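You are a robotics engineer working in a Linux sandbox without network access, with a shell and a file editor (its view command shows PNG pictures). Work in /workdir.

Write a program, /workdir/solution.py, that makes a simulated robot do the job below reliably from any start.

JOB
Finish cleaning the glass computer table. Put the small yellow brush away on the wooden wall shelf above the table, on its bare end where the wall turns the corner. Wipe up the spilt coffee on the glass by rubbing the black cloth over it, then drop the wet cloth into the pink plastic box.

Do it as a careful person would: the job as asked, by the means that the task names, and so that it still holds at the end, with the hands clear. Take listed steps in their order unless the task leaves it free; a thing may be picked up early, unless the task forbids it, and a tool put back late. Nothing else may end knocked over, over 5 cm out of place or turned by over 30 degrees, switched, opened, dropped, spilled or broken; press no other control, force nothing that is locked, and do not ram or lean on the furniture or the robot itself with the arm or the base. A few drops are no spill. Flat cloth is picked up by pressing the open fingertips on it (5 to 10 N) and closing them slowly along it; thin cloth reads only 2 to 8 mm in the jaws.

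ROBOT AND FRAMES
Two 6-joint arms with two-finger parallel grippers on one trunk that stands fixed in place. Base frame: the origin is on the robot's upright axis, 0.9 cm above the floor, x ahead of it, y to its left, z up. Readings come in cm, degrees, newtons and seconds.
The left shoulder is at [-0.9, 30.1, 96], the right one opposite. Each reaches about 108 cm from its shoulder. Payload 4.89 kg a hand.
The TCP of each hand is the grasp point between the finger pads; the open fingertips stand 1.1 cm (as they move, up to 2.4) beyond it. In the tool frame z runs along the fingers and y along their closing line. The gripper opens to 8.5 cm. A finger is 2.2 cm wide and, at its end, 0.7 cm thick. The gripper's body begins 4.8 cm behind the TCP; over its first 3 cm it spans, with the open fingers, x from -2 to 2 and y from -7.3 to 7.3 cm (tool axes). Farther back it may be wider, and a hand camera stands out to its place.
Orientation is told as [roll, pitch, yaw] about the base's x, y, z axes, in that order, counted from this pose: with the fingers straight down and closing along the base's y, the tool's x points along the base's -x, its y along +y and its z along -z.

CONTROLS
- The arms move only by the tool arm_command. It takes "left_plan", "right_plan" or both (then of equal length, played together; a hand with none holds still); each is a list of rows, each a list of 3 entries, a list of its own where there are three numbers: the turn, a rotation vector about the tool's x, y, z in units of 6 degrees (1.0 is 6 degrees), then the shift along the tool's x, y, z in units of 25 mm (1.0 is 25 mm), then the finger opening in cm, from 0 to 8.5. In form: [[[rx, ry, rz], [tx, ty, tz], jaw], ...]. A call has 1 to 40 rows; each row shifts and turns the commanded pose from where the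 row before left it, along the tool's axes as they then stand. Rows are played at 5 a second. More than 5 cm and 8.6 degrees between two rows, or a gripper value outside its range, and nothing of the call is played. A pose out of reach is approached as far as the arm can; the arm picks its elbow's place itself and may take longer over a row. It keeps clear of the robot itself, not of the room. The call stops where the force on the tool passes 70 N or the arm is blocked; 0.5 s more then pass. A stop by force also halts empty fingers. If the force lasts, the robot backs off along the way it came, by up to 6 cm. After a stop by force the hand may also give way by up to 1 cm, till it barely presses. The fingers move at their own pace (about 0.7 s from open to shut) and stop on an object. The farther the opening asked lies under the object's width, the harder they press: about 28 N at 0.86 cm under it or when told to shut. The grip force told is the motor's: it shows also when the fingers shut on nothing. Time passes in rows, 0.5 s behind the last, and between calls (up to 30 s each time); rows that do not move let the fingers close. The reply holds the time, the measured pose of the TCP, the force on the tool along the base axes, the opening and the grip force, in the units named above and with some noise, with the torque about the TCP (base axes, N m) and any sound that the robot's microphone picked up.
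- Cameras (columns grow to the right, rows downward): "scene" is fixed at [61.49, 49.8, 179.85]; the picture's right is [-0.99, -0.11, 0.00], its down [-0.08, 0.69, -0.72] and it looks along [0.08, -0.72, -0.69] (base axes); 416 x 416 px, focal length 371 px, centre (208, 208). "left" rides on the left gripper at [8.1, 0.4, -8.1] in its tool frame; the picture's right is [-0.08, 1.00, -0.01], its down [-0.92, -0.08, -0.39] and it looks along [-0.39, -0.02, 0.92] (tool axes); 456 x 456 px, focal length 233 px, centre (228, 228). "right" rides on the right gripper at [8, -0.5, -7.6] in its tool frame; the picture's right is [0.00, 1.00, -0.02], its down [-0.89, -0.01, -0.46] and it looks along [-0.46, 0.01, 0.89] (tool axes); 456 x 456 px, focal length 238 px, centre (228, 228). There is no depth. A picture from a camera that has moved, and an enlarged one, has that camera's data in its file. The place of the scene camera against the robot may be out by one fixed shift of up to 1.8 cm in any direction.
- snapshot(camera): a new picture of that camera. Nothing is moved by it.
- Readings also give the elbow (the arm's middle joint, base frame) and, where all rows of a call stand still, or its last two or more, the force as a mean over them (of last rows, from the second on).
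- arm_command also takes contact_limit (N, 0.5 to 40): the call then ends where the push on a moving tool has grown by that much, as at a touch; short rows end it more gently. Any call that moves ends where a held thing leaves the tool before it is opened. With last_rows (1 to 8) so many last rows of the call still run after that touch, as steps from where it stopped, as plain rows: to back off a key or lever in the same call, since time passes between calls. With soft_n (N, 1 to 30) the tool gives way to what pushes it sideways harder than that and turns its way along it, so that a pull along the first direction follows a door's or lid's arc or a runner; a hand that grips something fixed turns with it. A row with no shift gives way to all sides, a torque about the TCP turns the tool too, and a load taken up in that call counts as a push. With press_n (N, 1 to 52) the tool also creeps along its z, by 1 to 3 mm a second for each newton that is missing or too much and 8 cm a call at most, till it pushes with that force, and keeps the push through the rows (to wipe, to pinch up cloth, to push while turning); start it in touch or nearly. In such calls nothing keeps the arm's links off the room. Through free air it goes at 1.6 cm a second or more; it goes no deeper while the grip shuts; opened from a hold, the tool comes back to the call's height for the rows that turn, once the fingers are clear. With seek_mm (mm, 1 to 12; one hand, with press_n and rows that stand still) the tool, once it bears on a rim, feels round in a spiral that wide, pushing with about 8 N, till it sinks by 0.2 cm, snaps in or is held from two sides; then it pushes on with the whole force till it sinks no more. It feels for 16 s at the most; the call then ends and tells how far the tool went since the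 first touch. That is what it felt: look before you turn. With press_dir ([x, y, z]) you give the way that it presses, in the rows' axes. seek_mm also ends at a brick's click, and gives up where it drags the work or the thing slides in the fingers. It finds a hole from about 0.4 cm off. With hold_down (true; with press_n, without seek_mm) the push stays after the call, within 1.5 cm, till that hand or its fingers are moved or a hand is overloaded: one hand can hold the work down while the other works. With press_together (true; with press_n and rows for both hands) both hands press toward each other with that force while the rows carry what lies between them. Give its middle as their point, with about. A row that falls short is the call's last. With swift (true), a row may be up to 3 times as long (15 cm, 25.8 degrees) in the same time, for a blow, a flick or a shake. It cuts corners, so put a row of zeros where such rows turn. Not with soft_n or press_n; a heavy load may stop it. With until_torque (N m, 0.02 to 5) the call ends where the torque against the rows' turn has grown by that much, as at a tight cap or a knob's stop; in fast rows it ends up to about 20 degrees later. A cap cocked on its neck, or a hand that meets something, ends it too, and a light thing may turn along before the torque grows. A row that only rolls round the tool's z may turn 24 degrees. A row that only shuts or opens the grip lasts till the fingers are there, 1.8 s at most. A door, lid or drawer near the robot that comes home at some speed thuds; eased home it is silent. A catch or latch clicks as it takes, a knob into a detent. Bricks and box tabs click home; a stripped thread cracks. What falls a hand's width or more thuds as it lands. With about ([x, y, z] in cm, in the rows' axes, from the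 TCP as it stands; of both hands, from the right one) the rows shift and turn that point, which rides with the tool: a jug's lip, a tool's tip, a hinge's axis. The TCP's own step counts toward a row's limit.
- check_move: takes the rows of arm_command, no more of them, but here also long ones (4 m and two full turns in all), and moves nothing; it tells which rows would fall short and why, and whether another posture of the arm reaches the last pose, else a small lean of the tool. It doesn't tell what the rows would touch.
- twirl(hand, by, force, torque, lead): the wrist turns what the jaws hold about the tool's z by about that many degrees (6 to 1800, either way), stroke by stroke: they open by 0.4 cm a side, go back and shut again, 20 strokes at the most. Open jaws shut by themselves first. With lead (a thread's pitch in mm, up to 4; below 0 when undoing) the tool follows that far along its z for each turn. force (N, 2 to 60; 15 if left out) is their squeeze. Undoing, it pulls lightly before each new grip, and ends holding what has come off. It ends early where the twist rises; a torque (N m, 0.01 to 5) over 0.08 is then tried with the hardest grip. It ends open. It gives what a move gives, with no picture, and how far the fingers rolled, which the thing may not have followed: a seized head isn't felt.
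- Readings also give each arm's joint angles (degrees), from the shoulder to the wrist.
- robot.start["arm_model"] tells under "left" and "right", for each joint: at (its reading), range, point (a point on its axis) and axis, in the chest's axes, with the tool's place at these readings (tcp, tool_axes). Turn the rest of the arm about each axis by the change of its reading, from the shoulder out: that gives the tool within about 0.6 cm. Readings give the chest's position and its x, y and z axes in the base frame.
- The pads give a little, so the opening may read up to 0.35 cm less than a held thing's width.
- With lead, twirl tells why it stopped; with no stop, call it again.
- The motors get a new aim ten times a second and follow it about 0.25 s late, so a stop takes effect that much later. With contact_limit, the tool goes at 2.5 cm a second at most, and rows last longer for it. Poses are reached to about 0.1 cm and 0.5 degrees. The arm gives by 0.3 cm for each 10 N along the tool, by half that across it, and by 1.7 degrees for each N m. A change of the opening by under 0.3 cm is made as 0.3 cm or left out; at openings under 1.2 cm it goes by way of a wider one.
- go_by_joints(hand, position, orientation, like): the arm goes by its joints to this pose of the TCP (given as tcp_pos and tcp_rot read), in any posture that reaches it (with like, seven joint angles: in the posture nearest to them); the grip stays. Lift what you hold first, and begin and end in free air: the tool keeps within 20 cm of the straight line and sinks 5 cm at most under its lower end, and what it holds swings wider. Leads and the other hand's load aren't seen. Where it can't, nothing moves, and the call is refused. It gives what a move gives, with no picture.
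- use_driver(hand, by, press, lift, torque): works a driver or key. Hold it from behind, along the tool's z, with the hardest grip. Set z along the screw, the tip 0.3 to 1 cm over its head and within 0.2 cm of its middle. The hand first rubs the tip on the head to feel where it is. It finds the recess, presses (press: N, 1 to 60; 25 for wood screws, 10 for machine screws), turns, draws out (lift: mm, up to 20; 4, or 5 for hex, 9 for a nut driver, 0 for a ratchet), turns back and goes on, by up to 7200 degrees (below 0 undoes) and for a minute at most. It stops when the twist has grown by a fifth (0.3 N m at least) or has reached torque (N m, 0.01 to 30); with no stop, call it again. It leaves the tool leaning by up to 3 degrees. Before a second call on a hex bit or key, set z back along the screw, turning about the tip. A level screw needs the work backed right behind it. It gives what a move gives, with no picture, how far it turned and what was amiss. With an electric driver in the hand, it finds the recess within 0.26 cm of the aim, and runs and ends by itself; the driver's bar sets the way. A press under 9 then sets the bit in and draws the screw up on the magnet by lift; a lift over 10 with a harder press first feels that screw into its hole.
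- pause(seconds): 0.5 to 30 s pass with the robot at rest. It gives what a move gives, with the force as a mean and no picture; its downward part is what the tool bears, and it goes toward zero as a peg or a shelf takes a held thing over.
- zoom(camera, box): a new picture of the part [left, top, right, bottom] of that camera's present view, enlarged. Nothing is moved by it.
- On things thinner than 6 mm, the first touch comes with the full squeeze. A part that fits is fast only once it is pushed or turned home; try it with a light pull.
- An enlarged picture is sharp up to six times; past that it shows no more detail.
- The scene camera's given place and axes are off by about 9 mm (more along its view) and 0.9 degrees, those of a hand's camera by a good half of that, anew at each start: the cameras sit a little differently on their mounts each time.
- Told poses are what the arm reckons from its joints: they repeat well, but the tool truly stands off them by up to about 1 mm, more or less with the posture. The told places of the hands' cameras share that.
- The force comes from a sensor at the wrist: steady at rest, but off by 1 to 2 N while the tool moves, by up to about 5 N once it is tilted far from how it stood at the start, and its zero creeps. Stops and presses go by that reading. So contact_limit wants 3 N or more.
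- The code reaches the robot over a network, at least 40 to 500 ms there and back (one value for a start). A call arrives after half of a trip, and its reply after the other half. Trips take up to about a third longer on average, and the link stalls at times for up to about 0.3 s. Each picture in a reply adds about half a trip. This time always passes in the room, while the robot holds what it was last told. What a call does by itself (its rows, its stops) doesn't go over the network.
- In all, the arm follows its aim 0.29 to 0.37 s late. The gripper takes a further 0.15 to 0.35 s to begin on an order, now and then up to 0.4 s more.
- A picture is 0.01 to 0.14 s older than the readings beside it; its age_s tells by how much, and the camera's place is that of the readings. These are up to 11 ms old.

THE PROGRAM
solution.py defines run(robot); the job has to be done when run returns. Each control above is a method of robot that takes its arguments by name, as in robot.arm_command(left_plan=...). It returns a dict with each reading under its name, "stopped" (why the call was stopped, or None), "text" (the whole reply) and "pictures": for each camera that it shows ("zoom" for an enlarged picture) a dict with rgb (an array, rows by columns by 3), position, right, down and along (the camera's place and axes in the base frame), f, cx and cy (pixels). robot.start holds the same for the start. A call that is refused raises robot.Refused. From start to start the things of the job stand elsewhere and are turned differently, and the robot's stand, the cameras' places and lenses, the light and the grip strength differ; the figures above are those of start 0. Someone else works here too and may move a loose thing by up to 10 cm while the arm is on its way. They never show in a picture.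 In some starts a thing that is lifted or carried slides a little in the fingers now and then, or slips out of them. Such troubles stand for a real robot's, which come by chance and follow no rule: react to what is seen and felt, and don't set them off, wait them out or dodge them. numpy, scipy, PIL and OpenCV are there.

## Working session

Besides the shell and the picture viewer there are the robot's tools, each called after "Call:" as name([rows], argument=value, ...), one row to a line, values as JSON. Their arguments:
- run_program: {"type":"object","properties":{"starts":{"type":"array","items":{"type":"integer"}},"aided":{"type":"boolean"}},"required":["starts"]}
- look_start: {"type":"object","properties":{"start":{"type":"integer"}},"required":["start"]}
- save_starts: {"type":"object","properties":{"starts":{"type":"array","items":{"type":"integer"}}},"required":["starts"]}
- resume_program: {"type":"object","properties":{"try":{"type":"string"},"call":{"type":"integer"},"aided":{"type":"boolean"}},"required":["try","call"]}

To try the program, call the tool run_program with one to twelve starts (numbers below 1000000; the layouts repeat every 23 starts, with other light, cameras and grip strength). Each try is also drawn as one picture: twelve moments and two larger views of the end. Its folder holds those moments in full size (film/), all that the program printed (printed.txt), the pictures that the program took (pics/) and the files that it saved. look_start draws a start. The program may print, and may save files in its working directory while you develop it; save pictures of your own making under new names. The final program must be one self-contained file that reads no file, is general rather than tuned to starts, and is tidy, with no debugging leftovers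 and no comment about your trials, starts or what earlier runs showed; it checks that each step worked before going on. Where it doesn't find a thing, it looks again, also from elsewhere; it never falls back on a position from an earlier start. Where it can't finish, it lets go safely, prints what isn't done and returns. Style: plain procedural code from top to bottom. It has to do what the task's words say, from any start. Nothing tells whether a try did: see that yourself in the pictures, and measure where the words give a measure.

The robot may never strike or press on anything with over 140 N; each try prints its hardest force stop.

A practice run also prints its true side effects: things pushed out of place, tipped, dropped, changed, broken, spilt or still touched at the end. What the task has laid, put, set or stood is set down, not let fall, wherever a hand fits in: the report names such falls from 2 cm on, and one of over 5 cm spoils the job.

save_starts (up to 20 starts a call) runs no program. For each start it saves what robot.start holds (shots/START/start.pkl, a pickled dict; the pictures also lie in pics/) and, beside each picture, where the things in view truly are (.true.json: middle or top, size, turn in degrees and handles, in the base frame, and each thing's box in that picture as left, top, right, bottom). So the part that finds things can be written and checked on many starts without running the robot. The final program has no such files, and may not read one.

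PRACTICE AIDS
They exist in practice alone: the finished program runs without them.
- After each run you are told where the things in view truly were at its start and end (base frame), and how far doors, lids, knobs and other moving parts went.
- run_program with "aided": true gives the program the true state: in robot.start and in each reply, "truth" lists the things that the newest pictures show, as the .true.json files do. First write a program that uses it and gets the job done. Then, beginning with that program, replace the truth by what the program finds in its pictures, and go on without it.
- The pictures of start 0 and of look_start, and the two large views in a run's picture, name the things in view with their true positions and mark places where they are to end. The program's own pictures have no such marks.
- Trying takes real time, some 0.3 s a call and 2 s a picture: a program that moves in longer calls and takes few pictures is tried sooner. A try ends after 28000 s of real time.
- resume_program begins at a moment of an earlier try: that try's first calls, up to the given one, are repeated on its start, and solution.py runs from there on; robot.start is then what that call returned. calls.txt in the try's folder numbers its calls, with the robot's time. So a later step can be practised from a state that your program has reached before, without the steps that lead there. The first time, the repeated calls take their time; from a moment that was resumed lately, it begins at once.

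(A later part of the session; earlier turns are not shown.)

Call:
run_program(starts=[92,94,96,120,99,114])

```text
start 92: the program ran to its end; ended at 349 s after 123 calls; force stops 0; side effects: none; picture: runs/013_start92/film.png
truly, at the start (base frame, cm): small yellow brush middle [65.7, 4.8, 74.7], turned 152.0 degrees; wooden wall shelf top [65.7, -44.1, 115.2], turned 173.0 degrees; black cleaning cloth middle [77.5, -8.9, 74.1], its own corners [[84.9, -2.2, 74.3], [70.4, -1.8, 74.2], [69.6, -15.0, 74.3], [82.7, -17.2, 74.1]], 100% lying open; pink plastic box middle [100.0, 7.5, 79.7], turned -97.0 degrees
truly, at the end (base frame, cm): small yellow brush middle [65.5, -42.2, 115.8], turned 99.0 degrees; wooden wall shelf top [65.7, -44.1, 115.2], turned 173.0 degrees; black cleaning cloth middle [100.1, 7.5, 75.3], its own corners [[103.2, 9.3, 74.5], [96.0, 6.8, 74.5], [97.2, 6.7, 74.5], [100.6, 6.7, 74.5]], 22% lying open; pink plastic box middle [100.0, 7.5, 79.7], turned -97.0 degrees; orange bristles middle [63.5, -34.8, 116.0], turned to -0.2 degrees (shut 0.0, open 75.0); orange bristles middle [63.5, -34.7, 115.8], turned to 0.0 degrees (shut 0.0, open 75.0); orange bristles middle [63.9, -34.5, 116.1], turned to -0.3 degrees (shut 0.0, open 75.0)
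truly, parts that move: orange bristles turns from 0 (shut) to 75 (open) degrees: -0.3 at the start, -0.3 to -0.3 on the way, -0.3 at the end; orange bristles turns from 0 (shut) to 75 (open) degrees: -0.4 at the start, -0.4 to -0.4 on the way, -0.4 at the end; orange bristles turns from 0 (shut) to 75 (open) degrees: -0.3 at the start, -0.3 to -0.3 on the way, -0.3 at the end; orange bristles turns from 0 (shut) to 75 (open) degrees: -0.1 at the start, -0.1 to -0.1 on the way, -0.1 at the end; orange bristles turns from 0 (shut) to 75 (open) degrees: -0.1 at the start, -0.1 to -0.1 on the way, -0.1 at the end; right mouse button turns from 0 (shut) to 2 (open) degrees: -0 at the start, -0 to -0 on the way, -0 at the end; left mouse button turns from 0 (shut) to 2 (open) degrees: -0 at the start, -0 to -0 on the way, -0 at the end; orange bristles turns from 0 (shut) to 75 (open) degrees: -0.3 at the start, -0.3 to -0.3 on the way, -0.3 at the end
box right [102.4, 7.5, 73.2, 352.5, 19.9, 12.0, 11.1] 0.19
4 plan [67.4, 4.9, 73.2, 152.2] [(inf, 'left'), (2.3, 'right')]
12 brush [66.2, 3.8, 73.2, 151.0]
17 table 73.2 74.15 [-0.3, 0.4, 0.7]
20 grip [66.3, 3.8, 74.7, 13.3, -7.4, -28.9] 1.23 [-0.4, 0.1, -0.2]
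26 carried True None 1.23
29 laid [65.3, -43.1, 115.9, 2.0, -15.1, -81.6] 115.29 114.45 [-1.2, 0.6, 1.4]
36 shelved [65.6, -43.0, 115.3, 99.1]
39 box left [101.9, 8.5, 74.2, 354.4, 20.0, 12.2, 11.3] 0.16
39 box right [101.7, 7.0, 74.1, 353.9, 19.9, 12.1, 11.1] 0.13
39 rub left 2.13 [19.6, 8.4, 74.5] [14.3, -14.0, -44.3] [4.9, 6.5, 0.0, 0.0, 0.0, 0.0]
39 rub right 5.21 [19.9, 8.4, 74.5] [35.0, 0.1, 0.1] [1.0, 7.9, 0.0, 0.0, 0.0, 0.0]
39 rub left 2.13 [19.6, 8.4, 74.5] [14.3, -14.0, -44.3] [4.9, 6.5, 0.0, 0.0, 0.0, 0.0]
48 cloth [79.2, -8.8, 74.2] [78.4, -8.9, 74.2] 221.94
62 pinch [78.6, -8.9, 74.7, 24.0, -8.7, -20.1] 0.17 [1.2, -0.9, 6.0]
64 holds [-1.7, -1.4, -1.2] 0.17
98 rubbed None 0.49 [-1.2, -3.2, 7.0] -0.4
100 holds [-1.8, -1.4, -1.2] 0.17
100 left 46.31 [21.6, 5.4, 74.2] [18.8, 25.0, 87.8]
100 rub left 3.5 [22.0, 5.7, 74.5] [21.2, -21.2, -45.1] [5.0, 6.6, 0.0, 0.0, 0.0, 0.0]
136 rubbed None 0.68 [-1.6, -3.5, 8.2] -0.6
139 holds [-1.8, -1.6, -1.3] 0.17
139 left 32.0 [22.9, 4.6, 74.2] [18.8, 25.1, 87.8]
139 rub left 5.69 [22.8, 4.5, 74.5] [24.8, -24.7, -45.0] [4.8, 6.4, 0.0, 0.0, 0.0, 0.0]
174 rubbed None 0.79 [-1.0, -4.0, 8.1] -0.2
177 holds [-2.0, -1.8, -1.3] 0.17
177 left 31.44 [22.8, 4.5, 74.2] [18.9, 25.0, 87.8]
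177 rub left 5.68 [22.8, 4.5, 74.5] [30.3, -17.5, -30.0] [4.8, 6.4, 0.0, 0.0, 0.0, 0.0]
213 rubbed None 0.71 [-1.6, -3.5, 7.6] 0.1
216 holds [-1.9, -1.6, -1.2] 0.17
216 left 24.44 [22.8, 4.3, 74.2] [18.8, 25.1, 87.7]
216 rub left 6.1 [22.9, 4.2, 74.5] [24.7, -24.8, -45.2] [4.8, 6.4, 0.0, 0.0, 0.0, 0.0]
252 rubbed None 0.76 [-1.3, -3.8, 8.5] 0.2
255 holds [-1.6, -1.3, -1.0] 0.17
255 left 13.19 [22.8, 4.3, 74.2] [18.9, 25.0, 87.8]
255 rub left 5.92 [22.9, 4.3, 74.5] [24.7, -24.8, -45.1] [4.8, 6.4, 0.0, 0.0, 0.0, 0.0]
290 rubbed None 0.74 [-1.0, -3.3, 7.5] -0.1
293 holds [-1.7, -1.3, -1.0] 0.17
293 left 0.88 [23.1, 4.0, 74.2] [18.8, 25.2, 87.7]
293 rub left 6.7 [23.1, 3.9, 74.5] [24.7, -24.8, -45.2] [4.8, 6.4, 0.0, 0.0, 0.0, 0.0]
328 rubbed None 0.72 [-2.1, -2.6, 7.5] -0.2
331 holds [-1.9, -1.7, -1.3] 0.17
331 left 0.0 None [18.8, 25.1, 87.8]
331 holds [-1.8, -1.6, -1.2] 0.17
331 drop [100.8, 7.8, 83.4, 34.9, -2.9, -5.9]
336 box right [100.3, 6.7, 74.2, 353.7, 20.0, 12.0, 11.3] 0.57

start 94: the program ran to its end; ended at 55 s after 37 calls; force stops 0; side effects: brush on the floor; picture: runs/013_start94/film.png
truly, at the start (base frame, cm): small yellow brush middle [69.6, 2.0, 75.4], turned -72.0 degrees; wooden wall shelf top [78.6, -40.2, 115.9], turned -177.0 degrees; black cleaning cloth middle [84.4, -3.5, 74.9], its own corners [[90.7, 4.3, 75.0], [76.3, 2.3, 74.9], [77.6, -10.9, 75.1], [91.0, -10.9, 74.9]], 100% lying open; pink plastic box middle [103.9, 16.4, 80.4], turned -87.0 degrees
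truly, at the end (base frame, cm): small yellow brush middle [11.5, 27.7, 0.4], turned 50.0 degrees; wooden wall shelf top [78.6, -40.2, 115.9], turned -177.0 degrees; black cleaning cloth middle [84.4, -3.5, 74.9], its own corners [[90.7, 4.3, 75.0], [76.3, 2.3, 74.9], [77.6, -10.9, 75.1], [91.0, -10.9, 74.9]], 100% lying open; pink plastic box middle [103.9, 16.4, 80.4], turned -87.0 degrees
truly, parts that move: orange bristles turns from 0 (shut) to 75 (open) degrees: -0.3 at the start, -0.3 to -0.3 on the way, -0.3 at the end; orange bristles turns from 0 (shut) to 75 (open) degrees: -0.4 at the start, -0.4 to -0.4 on the way, -0.4 at the end; orange bristles turns from 0 (shut) to 75 (open) degrees: -0.1 at the start, -0.1 to -0.1 on the way, -0.1 at the end; orange bristles turns from 0 (shut) to 75 (open) degrees: -0.3 at the start, -0.3 to -0.3 on the way, -0.3 at the end; orange bristles turns from 0 (shut) to 75 (open) degrees: -0.1 at the start, -0.1 to -0.1 on the way, -0.1 at the end; right mouse button turns from 0 (shut) to 2 (open) degrees: -0 at the start, -0 to -0 on the way, -0 at the end; left mouse button turns from 0 (shut) to 2 (open) degrees: -0 at the start, -0 to -0 on the way, -0 at the end; mouse scroll wheel turns from 0 (shut) to 360 (open) degrees: 0 at the start, 0 to 0 on the way, 0 at the end
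6 box left [102.9, 15.6, 75.5, 1.9, 19.2, 11.7, 10.3] 0.18
6 box right [102.7, 16.0, 75.5, 3.0, 19.2, 11.6, 10.2] 0.22
6 plan [68.6, 1.4, 75.5, 107.4] [(inf, 'left'), (2.7, 'right')]
16 brush [69.4, 3.1, 75.5, 107.6]
22 table 75.45 74.95 [0.2, -0.4, 0.9]
26 grip [69.3, 3.1, 75.6, 4.5, -14.1, -72.5] 1.23 [0.2, -0.4, -0.4]
31 carried False stopped in row 17 (right hand): the held thing left the tool; the commanded pose is now the measured one 0.0
52 shelved None
52 shelved None
Not done: brush

start 96: the program ran to its end; ended at 62 s after 42 calls; force stops 0; side effects: black cloth was laid on the spill, not wiped over it; picture: runs/013_start96/film.png
truly, at the start (base frame, cm): small yellow brush middle [87.6, 15.5, 74.7], turned 5.0 degrees; wooden wall shelf top [77.5, -30.6, 115.2], turned -174.0 degrees; black cleaning cloth middle [81.0, 6.4, 74.1], its own corners [[86.8, 14.6, 74.3], [72.6, 11.7, 74.1], [74.7, -1.4, 74.3], [88.0, -0.6, 74.1]], 100% lying open; pink plastic box middle [100.3, 27.3, 79.9], turned -84.0 degrees
truly, at the end (base frame, cm): small yellow brush middle [75.2, -27.9, 115.8], turned -55.0 degrees; wooden wall shelf top [77.5, -30.6, 115.2], turned -174.0 degrees; black cleaning cloth middle [81.1, 6.4, 74.1], its own corners [[86.8, 14.5, 74.2], [72.6, 11.6, 74.2], [74.8, -1.4, 74.5], [88.1, -0.5, 74.1]], 100% lying open; pink plastic box middle [100.3, 27.3, 79.9], turned -84.0 degrees; orange bristles middle [79.0, -34.7, 115.8], turned to -0.1 degrees (shut 0.0, open 75.0)
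truly, parts that move: orange bristles turns from 0 (shut) to 75 (open) degrees: -0.3 at the start, -0.3 to -0.3 on the way, -0.3 at the end; orange bristles turns from 0 (shut) to 75 (open) degrees: -0.3 at the start, -0.4 to -0.3 on the way, -0.4 at the end; orange bristles turns from 0 (shut) to 75 (open) degrees: -0.4 at the start, -0.4 to -0.4 on the way, -0.4 at the end; right mouse button turns from 0 (shut) to 2 (open) degrees: -0 at the start, -0 to -0 on the way, -0 at the end; left mouse button turns from 0 (shut) to 2 (open) degrees: -0 at the start, -0 to -0 on the way, -0 at the end; number pad enter key slides from 0 (shut) to 2 (open) mm: -0 at the start, -0 to -0 on the way, -0 at the end; number pad plus key slides from 0 (shut) to 2 (open) mm: -0 at the start, -0 to -0 on the way, -0 at the end; number pad point key slides from 0 (shut) to 2 (open) mm: -0 at the start, -0 to -0 on the way, -0 at the end
4 box left [100.1, 27.1, 73.2, 5.8, 20.5, 12.4, 10.9] 0.23
4 box right [101.0, 27.4, 73.2, 6.0, 20.5, 12.3, 10.8] 0.24
4 plan [87.7, 15.2, 73.2, -175.8] [(inf, 'left'), (6.0, 'right')]
12 brush [89.1, 15.9, 73.2, -175.6]
16 table 73.21 74.36 [0.0, 0.5, 2.6]
19 grip [86.1, 15.7, 75.2, 24.7, 1.7, 4.1] 1.2 [-0.2, 0.5, 1.4]
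22 carried False stopped in row 9 (right hand): the held thing left the tool; the commanded pose is now the measured one 0.0
26 plan [80.1, 5.4, 74.4, 165.0] [(inf, 'left'), (5.3, 'right')]
32 brush [81.4, 5.3, 74.4, 164.7]
38 table 74.36 74.35 [0.2, 0.4, 2.2]
41 grip [81.4, 5.3, 75.2, 24.5, -6.7, -15.3] 1.23 [0.4, 0.5, 0.9]
46 carried False stopped in row 21 (right hand): the held thing left the tool; the commanded pose is now the measured one 0.0
62 plan [91.3, -44.2, 74.4, -173.5] [(inf, 'left'), (inf, 'right'), (inf, 'left')]
Not done: brush

start 120: the program ran to its end; ended at 184 s after 83 calls; force stops 0; side effects: none; picture: runs/013_start120/film.png
truly, at the start (base frame, cm): small yellow brush middle [57.8, -51.2, 75.9], turned -93.0 degrees; wooden wall shelf top [17.5, -84.3, 116.4], turned 128.0 degrees; black cleaning cloth middle [50.7, -67.7, 75.3], its own corners [[60.7, -68.3, 75.5], [50.8, -57.7, 75.4], [40.8, -66.5, 75.5], [48.6, -77.4, 75.3]], 100% lying open; pink plastic box middle [78.2, -72.1, 80.8], turned -142.0 degrees
truly, at the end (base frame, cm): small yellow brush middle [17.5, -84.3, 117.0], turned -95.0 degrees; wooden wall shelf top [17.5, -84.3, 116.4], turned 128.0 degrees; black cleaning cloth middle [75.9, -71.1, 77.2], its own corners [[75.8, -71.8, 75.7], [73.6, -70.5, 75.7], [74.8, -68.5, 76.3], [79.3, -74.0, 75.7]], 24% lying open; pink plastic box middle [78.2, -72.1, 80.8], turned -142.0 degrees
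truly, parts that move: orange bristles turns from 0 (shut) to 75 (open) degrees: -0.4 at the start, -0.4 to -0.4 on the way, -0.4 at the end; orange bristles turns from 0 (shut) to 75 (open) degrees: -0.3 at the start, -0.3 to -0.3 on the way, -0.3 at the end; orange bristles turns from 0 (shut) to 75 (open) degrees: -0.3 at the start, -0.3 to -0.3 on the way, -0.3 at the end; orange bristles turns from 0 (shut) to 75 (open) degrees: -0.1 at the start, -0.1 to -0.1 on the way, -0.1 at the end; right mouse button turns from 0 (shut) to 2 (open) degrees: -0 at the start, -0 to -0 on the way, -0 at the end; left mouse button turns from 0 (shut) to 2 (open) degrees: -0 at the start, -0 to -0 on the way, -0 at the end; orange bristles turns from 0 (shut) to 75 (open) degrees: -0.1 at the start, -0.1 to -0.1 on the way, -0.1 at the end; number pad enter key slides from 0 (shut) to 2 (open) mm: -0 at the start, -0 to -0 on the way, -0 at the end
7 box left [78.1, -71.4, 76.4, 308.0, 18.8, 11.6, 10.6] 0.12
7 box right [76.8, -70.5, 76.4, 310.7, 18.7, 11.4, 10.4] 0.27
7 plan [57.7, -50.9, 76.4, 87.8] [(inf, 'left'), (0.8, 'right')]
12 brush [57.8, -50.2, 76.4, 87.3]
18 table 76.41 75.39 [-0.2, 0.3, 0.9]
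22 grip [57.8, -50.2, 75.8, 0.2, 0.1, -92.7] 1.23 [-0.1, 0.2, -0.2]
27 carried True None 1.04
30 laid [17.7, -83.4, 117.1, -0.2, 0.0, -95.1] 116.78 116.19 [-0.3, 0.2, 1.5]
35 shelved [17.4, -83.2, 116.8, 85.6]
39 box left [78.8, -72.3, 75.4, 307.8, 18.8, 11.6, 10.6] 0.13
39 box right [77.4, -70.8, 75.4, 306.8, 18.7, 11.2, 10.3] 0.5
39 rub right 12.93 [19.3, 6.9, 75.7] [-15.5, -25.7, -121.2] [7.5, -2.7, 0.0, 0.0, -0.0, 0.0]
39 rub right 12.93 [19.3, 6.9, 75.7] [-15.5, -25.7, -121.2] [7.5, -2.7, 0.0, 0.0, -0.0, 0.0]
46 cloth [51.4, -68.8, 75.4] [50.7, -67.3, 75.4] 181.44
54 pinch [50.8, -67.4, 75.8, 7.1, -24.2, -74.4] 0.2 [-1.7, -0.2, 7.5]
56 holds [-3.1, -1.3, -0.9] 0.2
90 rubbed None 0.58 [-1.8, -0.4, 10.0] 1.0
93 holds [-1.5, -1.4, -1.4] 0.2
93 left 66.5 [20.2, 4.0, 75.4] [18.3, 30.1, 89.2]
93 rub right 16.32 [19.5, 4.1, 75.7] [29.9, -2.6, -5.0] [4.6, 3.9, 0.0, 6.9, 5.8, 0.0]
124 rubbed None 0.87 [-3.0, -0.2, 1.2] -1.1
127 holds [-2.3, -1.8, -1.6] 0.2
127 left 47.38 [24.1, 5.6, 75.4] [18.2, 29.9, 89.4]
127 rub right 15.66 [24.2, 5.9, 75.7] [-37.2, -33.4, -93.1] [7.5, -2.7, 0.0, 0.0, -0.0, 0.0]
164 rubbed None 1.02 [0.6, -1.1, 8.4] 1.7
168 holds [-1.7, -1.6, -1.2] 0.2
168 left 34.25 [24.1, 3.5, 75.4] [18.3, 30.0, 89.2]
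168 holds [-2.0, -1.7, -1.3] 0.2
168 drop [77.5, -70.8, 83.9, 0.0, -0.0, -52.7]
173 box right [78.0, -71.7, 75.4, 308.8, 18.7, 11.5, 10.4] 0.13
173 box left [78.8, -72.2, 75.4, 307.8, 18.8, 11.5, 10.6] 0.14

start 99: the program ran to its end; ended at 41 s after 30 calls; force stops 0; side effects: none; picture: runs/013_start99/film.png
truly, at the start (base frame, cm): small yellow brush middle [79.9, 3.9, 76.0], turned 57.0 degrees; wooden wall shelf top [71.2, -49.0, 116.5], turned 174.0 degrees; black cleaning cloth middle [82.4, -13.5, 75.4], its own corners [[89.7, -6.7, 75.6], [75.2, -6.5, 75.4], [74.6, -19.8, 75.6], [87.8, -21.8, 75.4]], 100% lying open; pink plastic box middle [104.6, 3.3, 80.7], turned -96.0 degrees
truly, at the end (base frame, cm): small yellow brush middle [69.8, -45.9, 117.1], turned -52.0 degrees; wooden wall shelf top [71.2, -49.0, 116.5], turned 174.0 degrees; black cleaning cloth middle [82.4, -13.5, 75.4], its own corners [[89.7, -6.7, 75.6], [75.2, -6.5, 75.4], [74.6, -19.8, 75.6], [87.8, -21.8, 75.4]], 100% lying open; pink plastic box middle [104.6, 3.3, 80.7], turned -96.0 degrees; orange bristles middle [73.9, -52.5, 117.3], turned to -0.2 degrees (shut 0.0, open 75.0)
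truly, parts that move: orange bristles turns from 0 (shut) to 75 (open) degrees: -0.3 at the start, -0.3 to -0.3 on the way, -0.3 at the end; orange bristles turns from 0 (shut) to 75 (open) degrees: -0.4 at the start, -0.4 to -0.4 on the way, -0.4 at the end; orange bristles turns from 0 (shut) to 75 (open) degrees: -0.3 at the start, -0.3 to -0.3 on the way, -0.3 at the end; orange bristles turns from 0 (shut) to 75 (open) degrees: -0.1 at the start, -0.1 to -0.1 on the way, -0.1 at the end; right mouse button turns from 0 (shut) to 2 (open) degrees: -0 at the start, -0 to -0 on the way, -0 at the end; left mouse button turns from 0 (shut) to 2 (open) degrees: -0 at the start, -0 to -0 on the way, -0 at the end; number pad enter key slides from 0 (shut) to 2 (open) mm: -0 at the start, -0 to -0 on the way, -0 at the end; number pad point key slides from 0 (shut) to 2 (open) mm: -0 at the start, -0 to -0 on the way, -0 at the end
4 box left [105.4, 3.4, 75.2, 354.3, 18.6, 11.0, 10.0] 0.13
4 box right [106.1, 4.7, 75.2, 356.0, 18.7, 11.0, 10.0] 0.25
4 plan [80.3, 4.0, 75.2, 57.7] [(inf, 'left'), (1.8, 'right')]
10 brush [80.2, 4.6, 75.2, 57.3]
16 table 75.18 75.44 [0.0, -0.7, 0.5]
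20 grip [80.1, 4.6, 76.0, 5.6, 8.4, 57.1] 1.23 [0.2, -0.4, -0.6]
26 carried False stopped in row 25 (right hand): the held thing left the tool; the commanded pose is now the measured one 0.0
41 plan [111.8, -47.4, 75.4, 174.7] [(inf, 'left'), (inf, 'right'), (inf, 'left')]
Not done: brush

start 114: the program ran to its end; ended at 376 s after 136 calls; force stops 0; side effects: none; picture: runs/013_start114/film.png
truly, at the start (base frame, cm): small yellow brush middle [76.1, 17.9, 74.9], turned -48.0 degrees; wooden wall shelf top [77.7, -33.0, 115.4], turned -175.0 degrees; black cleaning cloth middle [81.8, 4.0, 74.4], its own corners [[87.7, 12.1, 74.5], [73.4, 9.4, 74.4], [75.4, -3.7, 74.5], [88.7, -3.1, 74.3]], 100% lying open; pink plastic box middle [100.4, 24.7, 79.4], turned -85.0 degrees
truly, at the end (base frame, cm): small yellow brush middle [76.5, -32.1, 116.0], turned -69.0 degrees; wooden wall shelf top [77.7, -33.0, 115.4], turned -175.0 degrees; black cleaning cloth middle [98.8, 23.7, 76.2], its own corners [[100.7, 24.2, 74.7], [95.1, 22.4, 74.8], [95.2, 22.7, 74.9], [104.5, 23.9, 75.2]], 24% lying open; pink plastic box middle [100.4, 24.7, 79.4], turned -85.0 degrees; orange bristles middle [78.5, -39.5, 116.1], turned to -0.1 degrees (shut 0.0, open 75.0); orange bristles middle [78.5, -39.5, 115.9], turned to 0.1 degrees (shut 0.0, open 75.0); orange bristles middle [78.9, -39.6, 116.3], turned to -0.3 degrees (shut 0.0, open 75.0)
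truly, parts that move: orange bristles turns from 0 (shut) to 75 (open) degrees: -0.3 at the start, -0.3 to -0.3 on the way, -0.3 at the end; orange bristles turns from 0 (shut) to 75 (open) degrees: -0.4 at the start, -0.4 to -0.4 on the way, -0.4 at the end; orange bristles turns from 0 (shut) to 75 (open) degrees: -0.3 at the start, -0.3 to -0.3 on the way, -0.3 at the end; orange bristles turns from 0 (shut) to 75 (open) degrees: -0.1 at the start, -0.1 to -0.1 on the way, -0.1 at the end; right mouse button turns from 0 (shut) to 2 (open) degrees: -0 at the start, -0 to -0 on the way, -0 at the end; left mouse button turns from 0 (shut) to 2 (open) degrees: -0 at the start, -0 to -0 on the way, -0 at the end; number pad enter key slides from 0 (shut) to 2 (open) mm: -0 at the start, -0 to -0 on the way, -0 at the end; number pad point key slides from 0 (shut) to 2 (open) mm: -0 at the start, -0 to -0 on the way, -0 at the end
8 [0.5, -0.6, 1.5]
33 plan [69.2, 1.4, 74.4, 126.1] [(inf, 'left'), (2.5, 'right')]
39 brush [68.2, 2.1, 74.4, 125.8]
45 table 74.44 74.25 [0.0, -0.6, 0.0]
48 grip [68.2, 2.1, 74.9, 8.8, -12.1, -53.9] 1.23 [0.4, -0.9, -1.1]
53 carried True None 1.23
56 laid [76.3, -31.7, 116.0, 5.4, -14.0, -69.6] 115.4 115.28 [0.5, -0.2, 0.1]
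64 shelved [75.3, -32.7, 115.4, 112.0]
67 box left [101.2, 24.3, 74.2, 5.1, 18.7, 10.9, 9.6] 0.14
67 box right [99.0, 23.5, 74.2, 6.5, 18.6, 10.8, 9.4] 0.21
67 rub left 1.61 [18.6, 7.8, 74.5] [12.1, -8.9, -36.4] [3.4, 7.3, 0.0, 0.0, 0.0, 0.0]
67 rub right 2.41 [18.8, 7.7, 74.5] [29.8, 3.6, 7.0] [-0.7, 8.0, 0.0, -0.0, 0.0, 0.0]
67 rub left 1.61 [18.6, 7.8, 74.5] [12.1, -8.9, -36.4] [3.4, 7.3, 0.0, 0.0, 0.0, 0.0]
76 cloth [82.8, 3.2, 74.2] [82.6, 3.5, 74.2] 195.56
93 pinch [82.8, 3.4, 74.8, 24.7, -5.2, -11.4] 0.2 [-1.2, 1.5, 5.5]
95 holds [-2.0, -1.5, -1.1] 0.2
129 rubbed None 0.47 [-1.5, -2.1, 9.5] 1.1
131 holds [-2.0, -1.6, -0.3] 0.2
131 left 70.81 [19.8, 5.6, 74.2] [18.1, 25.2, 87.8]
131 rub left 2.18 [19.9, 5.5, 74.5] [16.0, -12.0, -36.8] [3.9, 8.5, 0.0, 0.0, 0.0, 0.0]
166 rubbed None 0.57 [-2.1, -1.1, 8.0] 0.6
168 holds [-2.0, -1.5, -0.3] 0.2
168 left 56.0 [21.3, 5.0, 74.2] [18.0, 25.1, 87.9]
168 rub left 3.73 [21.3, 4.9, 74.5] [20.1, -14.9, -36.7] [3.9, 8.4, 0.0, 0.0, 0.0, 0.0]
204 rubbed None 0.6 [-2.8, -1.2, 9.6] 1.1
206 holds [-1.8, -1.4, -0.0] 0.2
206 left 34.75 [22.5, 3.5, 74.2] [18.1, 25.1, 87.9]
206 rub left 5.02 [22.4, 3.6, 74.5] [28.0, -21.0, -36.9] [-0.7, 8.0, 0.0, -0.0, 0.0, 0.0]
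241 rubbed None 0.85 [-1.6, -1.4, 9.9] 1.1
244 holds [-1.8, -1.3, -0.0] 0.2
244 left 30.69 [23.3, 4.3, 74.2] [17.9, 25.1, 87.9]
244 rub left 5.21 [23.3, 4.5, 74.5] [28.3, -20.7, 8.8] [-0.7, 8.0, 0.0, -0.0, 0.0, 0.0]
280 rubbed None 0.84 [-0.8, -0.7, 9.8] 1.2
283 holds [-2.2, -1.7, -0.1] 0.2
283 left 15.69 [24.2, 5.0, 74.2] [18.1, 25.1, 87.9]
283 rub left 5.64 [24.0, 5.2, 74.5] [32.5, -23.3, 9.4] [-0.7, 8.0, 0.0, -0.0, 0.0, 0.0]
318 rubbed None 0.95 [-0.6, -1.6, 7.4] 0.8
321 holds [-2.4, -1.8, -0.2] 0.2
321 left 7.5 [25.4, 5.3, 74.2] [18.0, 25.2, 87.8]
321 rub left 7.65 [25.4, 5.6, 74.5] [32.8, -22.9, 10.1] [-0.7, 8.0, 0.0, -0.0, 0.0, 0.0]
356 rubbed None 0.88 [-1.8, -1.9, 7.7] -0.2
359 holds [-2.3, -2.0, -1.2] 0.2
359 left 0.0 None [18.1, 25.1, 88.0]
359 holds [-2.3, -1.9, -0.8] 0.2
359 drop [99.1, 23.8, 81.7, 19.9, 1.4, 5.8]
364 box left [101.3, 24.6, 74.2, 6.6, 18.6, 10.8, 9.5] 0.46
364 box right [99.0, 23.5, 74.2, 5.9, 18.6, 10.7, 9.3] 0.28
```

```bash
cd /workdir && ls && wc -l src/*.py && cat src/a_core.py src/b_plan.py
```

```text
amt.py
build.sh
e1.py
e2.py
e3.py
e4.py
e5.py
e6.py
e7.py
e8.py
lib0.py
m1.txt
m2.txt
mk.sh
mock.py
mont.py
pics
runs
shots
solution.py
src
start0
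t0.py
t1.py
t10.py
t11.py
t12.py
t13.py
t14.py
t2.py
t3.py
t4.py
t5.py
t6.py
t7.py
t8.py
t9.py
util.py
  146 src/a_core.py
  142 src/b_plan.py
  136 src/c_see.py
  186 src/d_table.py
  400 src/e_job.py
   16 src/x_survey.py
 1026 total
"""Put the brush on the shelf, wipe up the coffee, drop the cloth into the box.

Lengths are in cm and angles in degrees. A pose is six numbers: the place of the shut
fingertips, the lean of the fingers from straight down toward x and y, and the heading.
The room frame starts at the free front corner of the shelf, with x along the shelf and
y away from the wall; its z is that of the base frame.
"""
import itertools

import cv2
import numpy as np
from scipy.optimize import least_squares
from scipy.spatial.transform import Rotation as Rot

HANDS = ('left', 'right')
OTHER = {'left': 'right', 'right': 'left'}
UP = np.array([0.0, 0.0, 1.0])
DOWN = np.diag([-1.0, 1.0, -1.0])
STILL = [0.0, 0.0, 0.0]

# The robot's build.
SHOULDER = {'left': np.array([6.0, 42.0, 96.0]), 'right': np.array([6.0, -42.0, 96.0])}
INWARD = {'left': -1.0, 'right': 1.0}
UPPER_ARM, FOREARM, WRIST_SIDE, WRIST_LINK, HAND_LENGTH, TIP = 42.5, 39.2, 13.3, 10.0, 26.6, 2.4
LONGEST_REACH, SHORTEST_REACH, WIDEST_ROLL = 79.5, 22.0, 165.0

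# Usual sizes of the things; the fits start from them.
SHELF_SIZE = np.array([13.5, 27.5, 1.3])  # the last piece of the board
BOX_SIZE = np.array([19.0, 12.0, 11.0])
CUBE = np.array(list(itertools.product((-0.5, 0.5), (-0.5, 0.5), (0.0, 1.0))))
TUB = np.vstack([CUBE * cut * np.where(CUBE[:, 2:] > 0, 1, [0.9, 0.85, 1]) for cut in ([1, 0.8, 1], [0.87, 1, 1])])
LOAD_RADIUS = 9.0
CELL = 0.25  # of the top views of the table

S = {}  # all that is known in this run


# ---------------------------------------------------------------- geometry

def unit(v):
    return v / (np.linalg.norm(v, axis=-1, keepdims=True) + 1e-9)


def wrap(angle):
    return (angle + 180) % 360 - 180


def bearing(v):
    return np.degrees(np.arctan2(v[..., 1], v[..., 0]))


def heading(angle):
    a = np.radians(angle)
    return np.stack([np.cos(a), np.sin(a), 0 * a], -1)


def turn(angle):
    return np.column_stack([heading(angle), heading(angle + 90), UP])


def to_room(points):
    return (points - S['corner']) @ turn(S['yaw'])


def from_room(points):
    return np.asarray(points, float) @ turn(S['yaw']).T + S['corner']


def raised(q, by):
    return q + [0, 0, by, 0, 0, 0]


def tool_axes(q):
    q = np.atleast_2d(q)
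    lean = Rot.from_rotvec(np.radians(np.c_[q[:, 4], -q[:, 3], np.zeros(len(q))]))
    return (lean * Rot.from_rotvec(np.outer(np.radians(q[:, 5]), UP))).as_matrix() @ DOWN


def arm_heading(hand, wrist):
    """Heading of the upright plane in which the forearm lies."""
    v = wrist - SHOULDER[hand]
    side = np.minimum(WRIST_SIDE / np.linalg.norm(v[..., :2], axis=-1), 1)
    return bearing(v) - INWARD[hand] * np.degrees(np.arcsin(side))


def make_pose(hand, point, toward, lean, head):
    """The heading is counted within the wrist's range, so poses can be blended linearly."""
    plane = arm_heading(hand, point)
    return np.r_[point, lean * heading(toward)[:2], plane + wrap(head - plane)]


# ---------------------------------------------------------------- moving

def call(name, **args):
    reply = getattr(S['robot'], name)(**args)
    if 'left_tcp_pos' in reply:
        S['now'] = reply
    return reply


def pose(hand):
    axes = Rot.from_euler('xyz', S['now'][hand + '_tcp_rot'], degrees=True).as_matrix() @ DOWN
    tip = np.array(S['now'][hand + '_tcp_pos']) + TIP * axes[:, 2]
    toward, lean = bearing(axes[:, 2]), np.degrees(np.arccos(np.clip(-axes[2, 2], -1, 1)))
    rest = tool_axes(make_pose(hand, tip, toward, lean, 0.0))[0].T @ axes
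    return make_pose(hand, tip, toward, lean, -bearing(rest[:, 0]))


def plan_rows(hand, way, step):
    rows, a = [], pose(hand)
    for b in way:
        swing = np.linalg.norm(b[3:5] - a[3:5])
        shift = np.linalg.norm(b[:3] - a[:3]) + TIP * np.radians(swing)
        count = int(np.ceil(max(shift / step, (swing + abs(b[5] - a[5])) / 8.2, 1)))
        q = np.linspace(a, b, count + 1)
        axes = tool_axes(q)
        tcp = q[:, :3] - TIP * axes[:, :, 2]
        for i in range(count):
            spin = np.degrees(Rot.from_matrix(axes[i].T @ axes[i + 1]).as_rotvec())
            rows.append([(spin / 6).tolist(), ((tcp[i + 1] - tcp[i]) @ axes[i] / 2.5).tolist(), S['jaw'][hand]])
        a = b
    return rows


def move_hands(ways, step=4.5, **options):
    """Move one or both hands through poses; returns why it stopped early, or None."""
    plans = {hand: plan_rows(hand, way, step) for hand, way in ways.items()}
    count = max(len(rows) for rows in plans.values())
    for hand, rows in plans.items():
        rows += [[STILL, STILL, S['jaw'][hand]]] * (count - len(rows))
    for i in range(0, count, 40):
        reply = call('arm_command', **{hand + '_plan': rows[i:i + 40] for hand, rows in plans.items()}, **options)
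        if reply['stopped']:
            return reply['stopped']
    return None


def move(hand, way, step=4.5, **options):
    return move_hands({hand: way}, step, **options)


def set_jaw(hand, openings, **options):
    S['jaw'][hand] = openings[-1]
    call('arm_command', **{hand + '_plan': [[STILL, STILL, jaw] for jaw in openings]}, **options)


# ---------------------------------------------------------------- reach and clearance

def arm_shape(hand, q, jaw):
    """Balls that cover hand and arm at each pose, their radii, and the spare reach."""
    axes = tool_axes(q)
    wrist = q[:, :3] - HAND_LENGTH * axes[:, :, 2]
    normal = heading(arm_heading(hand, wrist) + 90)
    inward = INWARD[hand] * normal
    link = unit(np.cross(axes[:, :, 2], normal))
    knuckle = wrist - WRIST_LINK * link
    cuff = knuckle - WRIST_SIDE * inward
    span = np.linalg.norm(cuff - SHOULDER[hand], axis=1)
    line = unit(cuff - SHOULDER[hand])
    bent = np.clip(span, 5, UPPER_ARM + FOREARM - 0.1)[:, None]
    part = (UPPER_ARM ** 2 - FOREARM ** 2 + bent ** 2) / (2 * bent)
    elbow = SHOULDER[hand] + part * line + np.sqrt(UPPER_ARM ** 2 - part ** 2) * np.cross(line, normal)
    roll = np.degrees(np.arccos(np.clip(-np.sum(axes[:, :, 0] * link, axis=1), -1, 1)))
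    spare = np.min([LONGEST_REACH - span, span - SHORTEST_REACH, (WIDEST_ROLL - roll) / 5], axis=0)

    finger = [(jaw / 2 + 0.3, -1.2, 1.1), (jaw / 2 + 0.5, -3.6, 1.2), (jaw / 3 + 2.4, -7.0, 2.0), (5.0, -10.4, 2.0)]
    local = [(0, side * y, z, r) for y, z, r in finger for side in (-1, 1)]
    local += [(0, 0, z, 4.2) for z in (-12.5, -18, -23, -28.5)]
    local += [(*S['lens'][hand] + [0.5, 0, -1.5], 2.9)]
    local = np.array(local)
    balls = [q[:, :3] + axes @ point for point in local[:, :3]]
    balls += [wrist - 5 * link, knuckle - 1.5 * link, cuff + 6 * inward, cuff - 1.5 * inward]
    balls += [cuff + t * (elbow - cuff) for t in np.linspace(0, 0.8, 9)]
    radii = [*local[:, 3]] + [4.3] * 13
    balls += [elbow] + [elbow + 13.8 * inward + t * (SHOULDER[hand] - elbow) for t in (0, 0.2, 0.4, 0.6)]
    return np.stack(balls, 1), np.array(radii + [6.0] * 5), spare


def distances(points):
    """Distances of points from the furniture, the box and the table top, in this order."""
    depth, shelf, box = S['depth'], S['shelf'], S['box']
    blocks = [([0, -depth, shelf - 2.5], [300, 0, shelf]),  # the shelf
              ([depth, -depth, shelf], [300, 3, shelf + 50]),  # what stands on it past the bare end
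              ([-15, -300, 0], [300, -depth, 300])]  # the wall
    if 'spill' in S:
        far, side = to_room(S['spill']).max(0)[:2]
        blocks.append(([far + 5.5, -depth, S['table'] + 5], [300, side - 3, shelf + 10]))  # the monitor behind it
    p = to_room(points)
    furniture = np.min([np.linalg.norm(np.maximum(np.maximum(low - p, p - high), 0), axis=-1)
                        for low, high in blocks], axis=0)
    p = np.abs((points - box[:3]) @ turn(box[3])) - box[4:] * [0.5, 0.5, 1]
    wall = np.linalg.norm(np.maximum(p[..., :2], 0), axis=-1) - np.minimum(p[..., :2].max(-1), 0)
    return furniture, np.hypot(wall, np.maximum(p[..., 2], 0)), points[..., 2] - S['table']


def margins(hand, q, jaw):
    """Spare reach, and the gap to the nearest obstacle, for an array of poses."""
    balls, radii, spare = arm_shape(hand, q.reshape(-1, 6), jaw)
    furniture, box, table = distances(balls)
    table = table + 1.5  # its height is known best
    table[:, :4] = np.inf  # the fingertips may touch the table and the shelf
    furniture[:, :4][balls[:, :4, 2] > S['shelf']] = np.inf
    gap = np.min([furniture, box, table], axis=0)
    other = pose(OTHER[hand])
    for back in (4, 14, 26):
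        gap = np.minimum(gap, np.linalg.norm(balls - other[:3] + back * tool_axes(other)[0, :, 2], axis=-1) - 8)
    return spare.reshape(q.shape[:-1]), (gap - radii).min(1).reshape(q.shape[:-1])


def strain(hand, options, jaw):
    """A cost for each option, which is a list of poses; infinite if out of reach or not clear."""
    options = np.array(options)
    spare, gap = (m.min(1) for m in margins(hand, options, jaw))
    lean = np.linalg.norm(options[..., 3:5], axis=-1).max(1)
    roll = np.abs(options[:, 0, 5] - arm_heading(hand, options[:, 0, :3]))
    cost = (lean / 20) ** 2 + roll / 90 + 0.5 * np.maximum(5 - gap, 0) ** 2 + 0.4 * np.maximum(1.5 - spare, 0) ** 2
    return np.where((spare < 0) | (gap < 1.0) | (roll > WIDEST_ROLL), np.inf, cost)


def cheapest(options, costs):
    best = int(np.argmin(costs))
    return (options[best] if np.isfinite(costs[best]) else None), costs[best]


def route(hand, start, goal, loaded):
    """The best way between two poses: straight, or across, up or down, and across again."""
    ways = [np.linspace(start, goal, 4)]
    for x, y, share in itertools.product(range(-20, 31, 10), range(-5, 46, 10), (0, 0.5, 1)):
        via = np.r_[from_room([x, y, 0]), start[3:] + share * (goal - start)[3:]]
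        for first, second in ((start, goal), (start, start), (goal, goal)):
            ways.append([start, raised(via, first[2]), raised(via, second[2]), goal])
    ways = np.array(ways)
    q = np.linspace(ways[:, :3], ways[:, 1:], 10, axis=2)
    spare, gap = margins(hand, q, S['jaw'][hand])
    risk = 1 + np.maximum(6 - gap, 0) ** 2
    if loaded:  # keep the load clear, and over the table
        risk += 0.5 * np.maximum(LOAD_RADIUS + 2 - np.min(distances(q[..., :3]), axis=0), 0) ** 2
        p = to_room(q[..., :3])
        risk += 0.3 * np.maximum(S['edge'] + 15 - p[..., 0], 0)
        risk += 0.3 * np.maximum(p[..., 1] + 12 - to_room(S['box'][:3])[1], 0)
    legs = np.diff(ways, axis=1)
    lengths = np.maximum(np.linalg.norm(legs[..., :3], axis=-1), np.linalg.norm(legs[..., 3:], axis=-1) / 2)
    cost = (risk.mean(2) * lengths).sum(1)
    for margin, least in ((gap, 1.5), (spare, -1.0)):
        cost[margin.min((1, 2)) < min(least, margin[0, 0, 0] - 0.2, margin[0, -1, -1] - 0.2)] = np.inf
    way = cheapest(ways, cost)[0]
    return None if way is None else list(way[1:])


def travel(hand, goal, loaded=False, then=()):
    """Rise from the table, go to a pose by a clear way and then straight on; True if it got there."""
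    start = pose(hand)
    if start[2] < S['table'] + 5:
        lifts = np.array([standoff(start, 6), standoff(start, 2), raised(start, 3)])
        spare, gap = margins(hand, lifts, S['jaw'][hand])
        start = lifts[np.argmax(np.minimum(gap, 3) + np.minimum(spare, 0))]
    way = route(hand, start, goal, loaded)
    if way is None:
        note('no route', start, goal)
        return False
    way = [start, *way, *then]
    return not move(hand, way) and np.linalg.norm(pose(hand)[:3] - way[-1][:3]) < 1.5


def standoff(q, back):
    """The pose a little above another and drawn back along the fingers."""
    return raised(q, 4) - np.r_[back * tool_axes(q)[0, :, 2], STILL]


def touch(hand, q, force):
    """Sink slowly through a pose, at most 3 cm past it; True if something was met."""
    return bool(move(hand, [raised(q, -3)], step=0.3, contact_limit=force))


def gaze(hand, reach, height, target):
    """A pose with the wrist so far out and so high that shows the target beside the fingers."""
    wrist = SHOULDER[hand] * [1, 1, 0] + reach + UP * height
    v = target - wrist
    lean = np.clip(np.degrees(np.arctan2(np.hypot(v[0], v[1]), -v[2])) - 10, 0, 40)
    q = make_pose(hand, wrist, bearing(v), lean, bearing(v))
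    return q + np.r_[HAND_LENGTH * tool_axes(q)[0, :, 2], STILL]


def go_home(hand):
    if np.linalg.norm(pose(hand) - S['home'][hand]) > 2:
        travel(hand, S['home'][hand])
```

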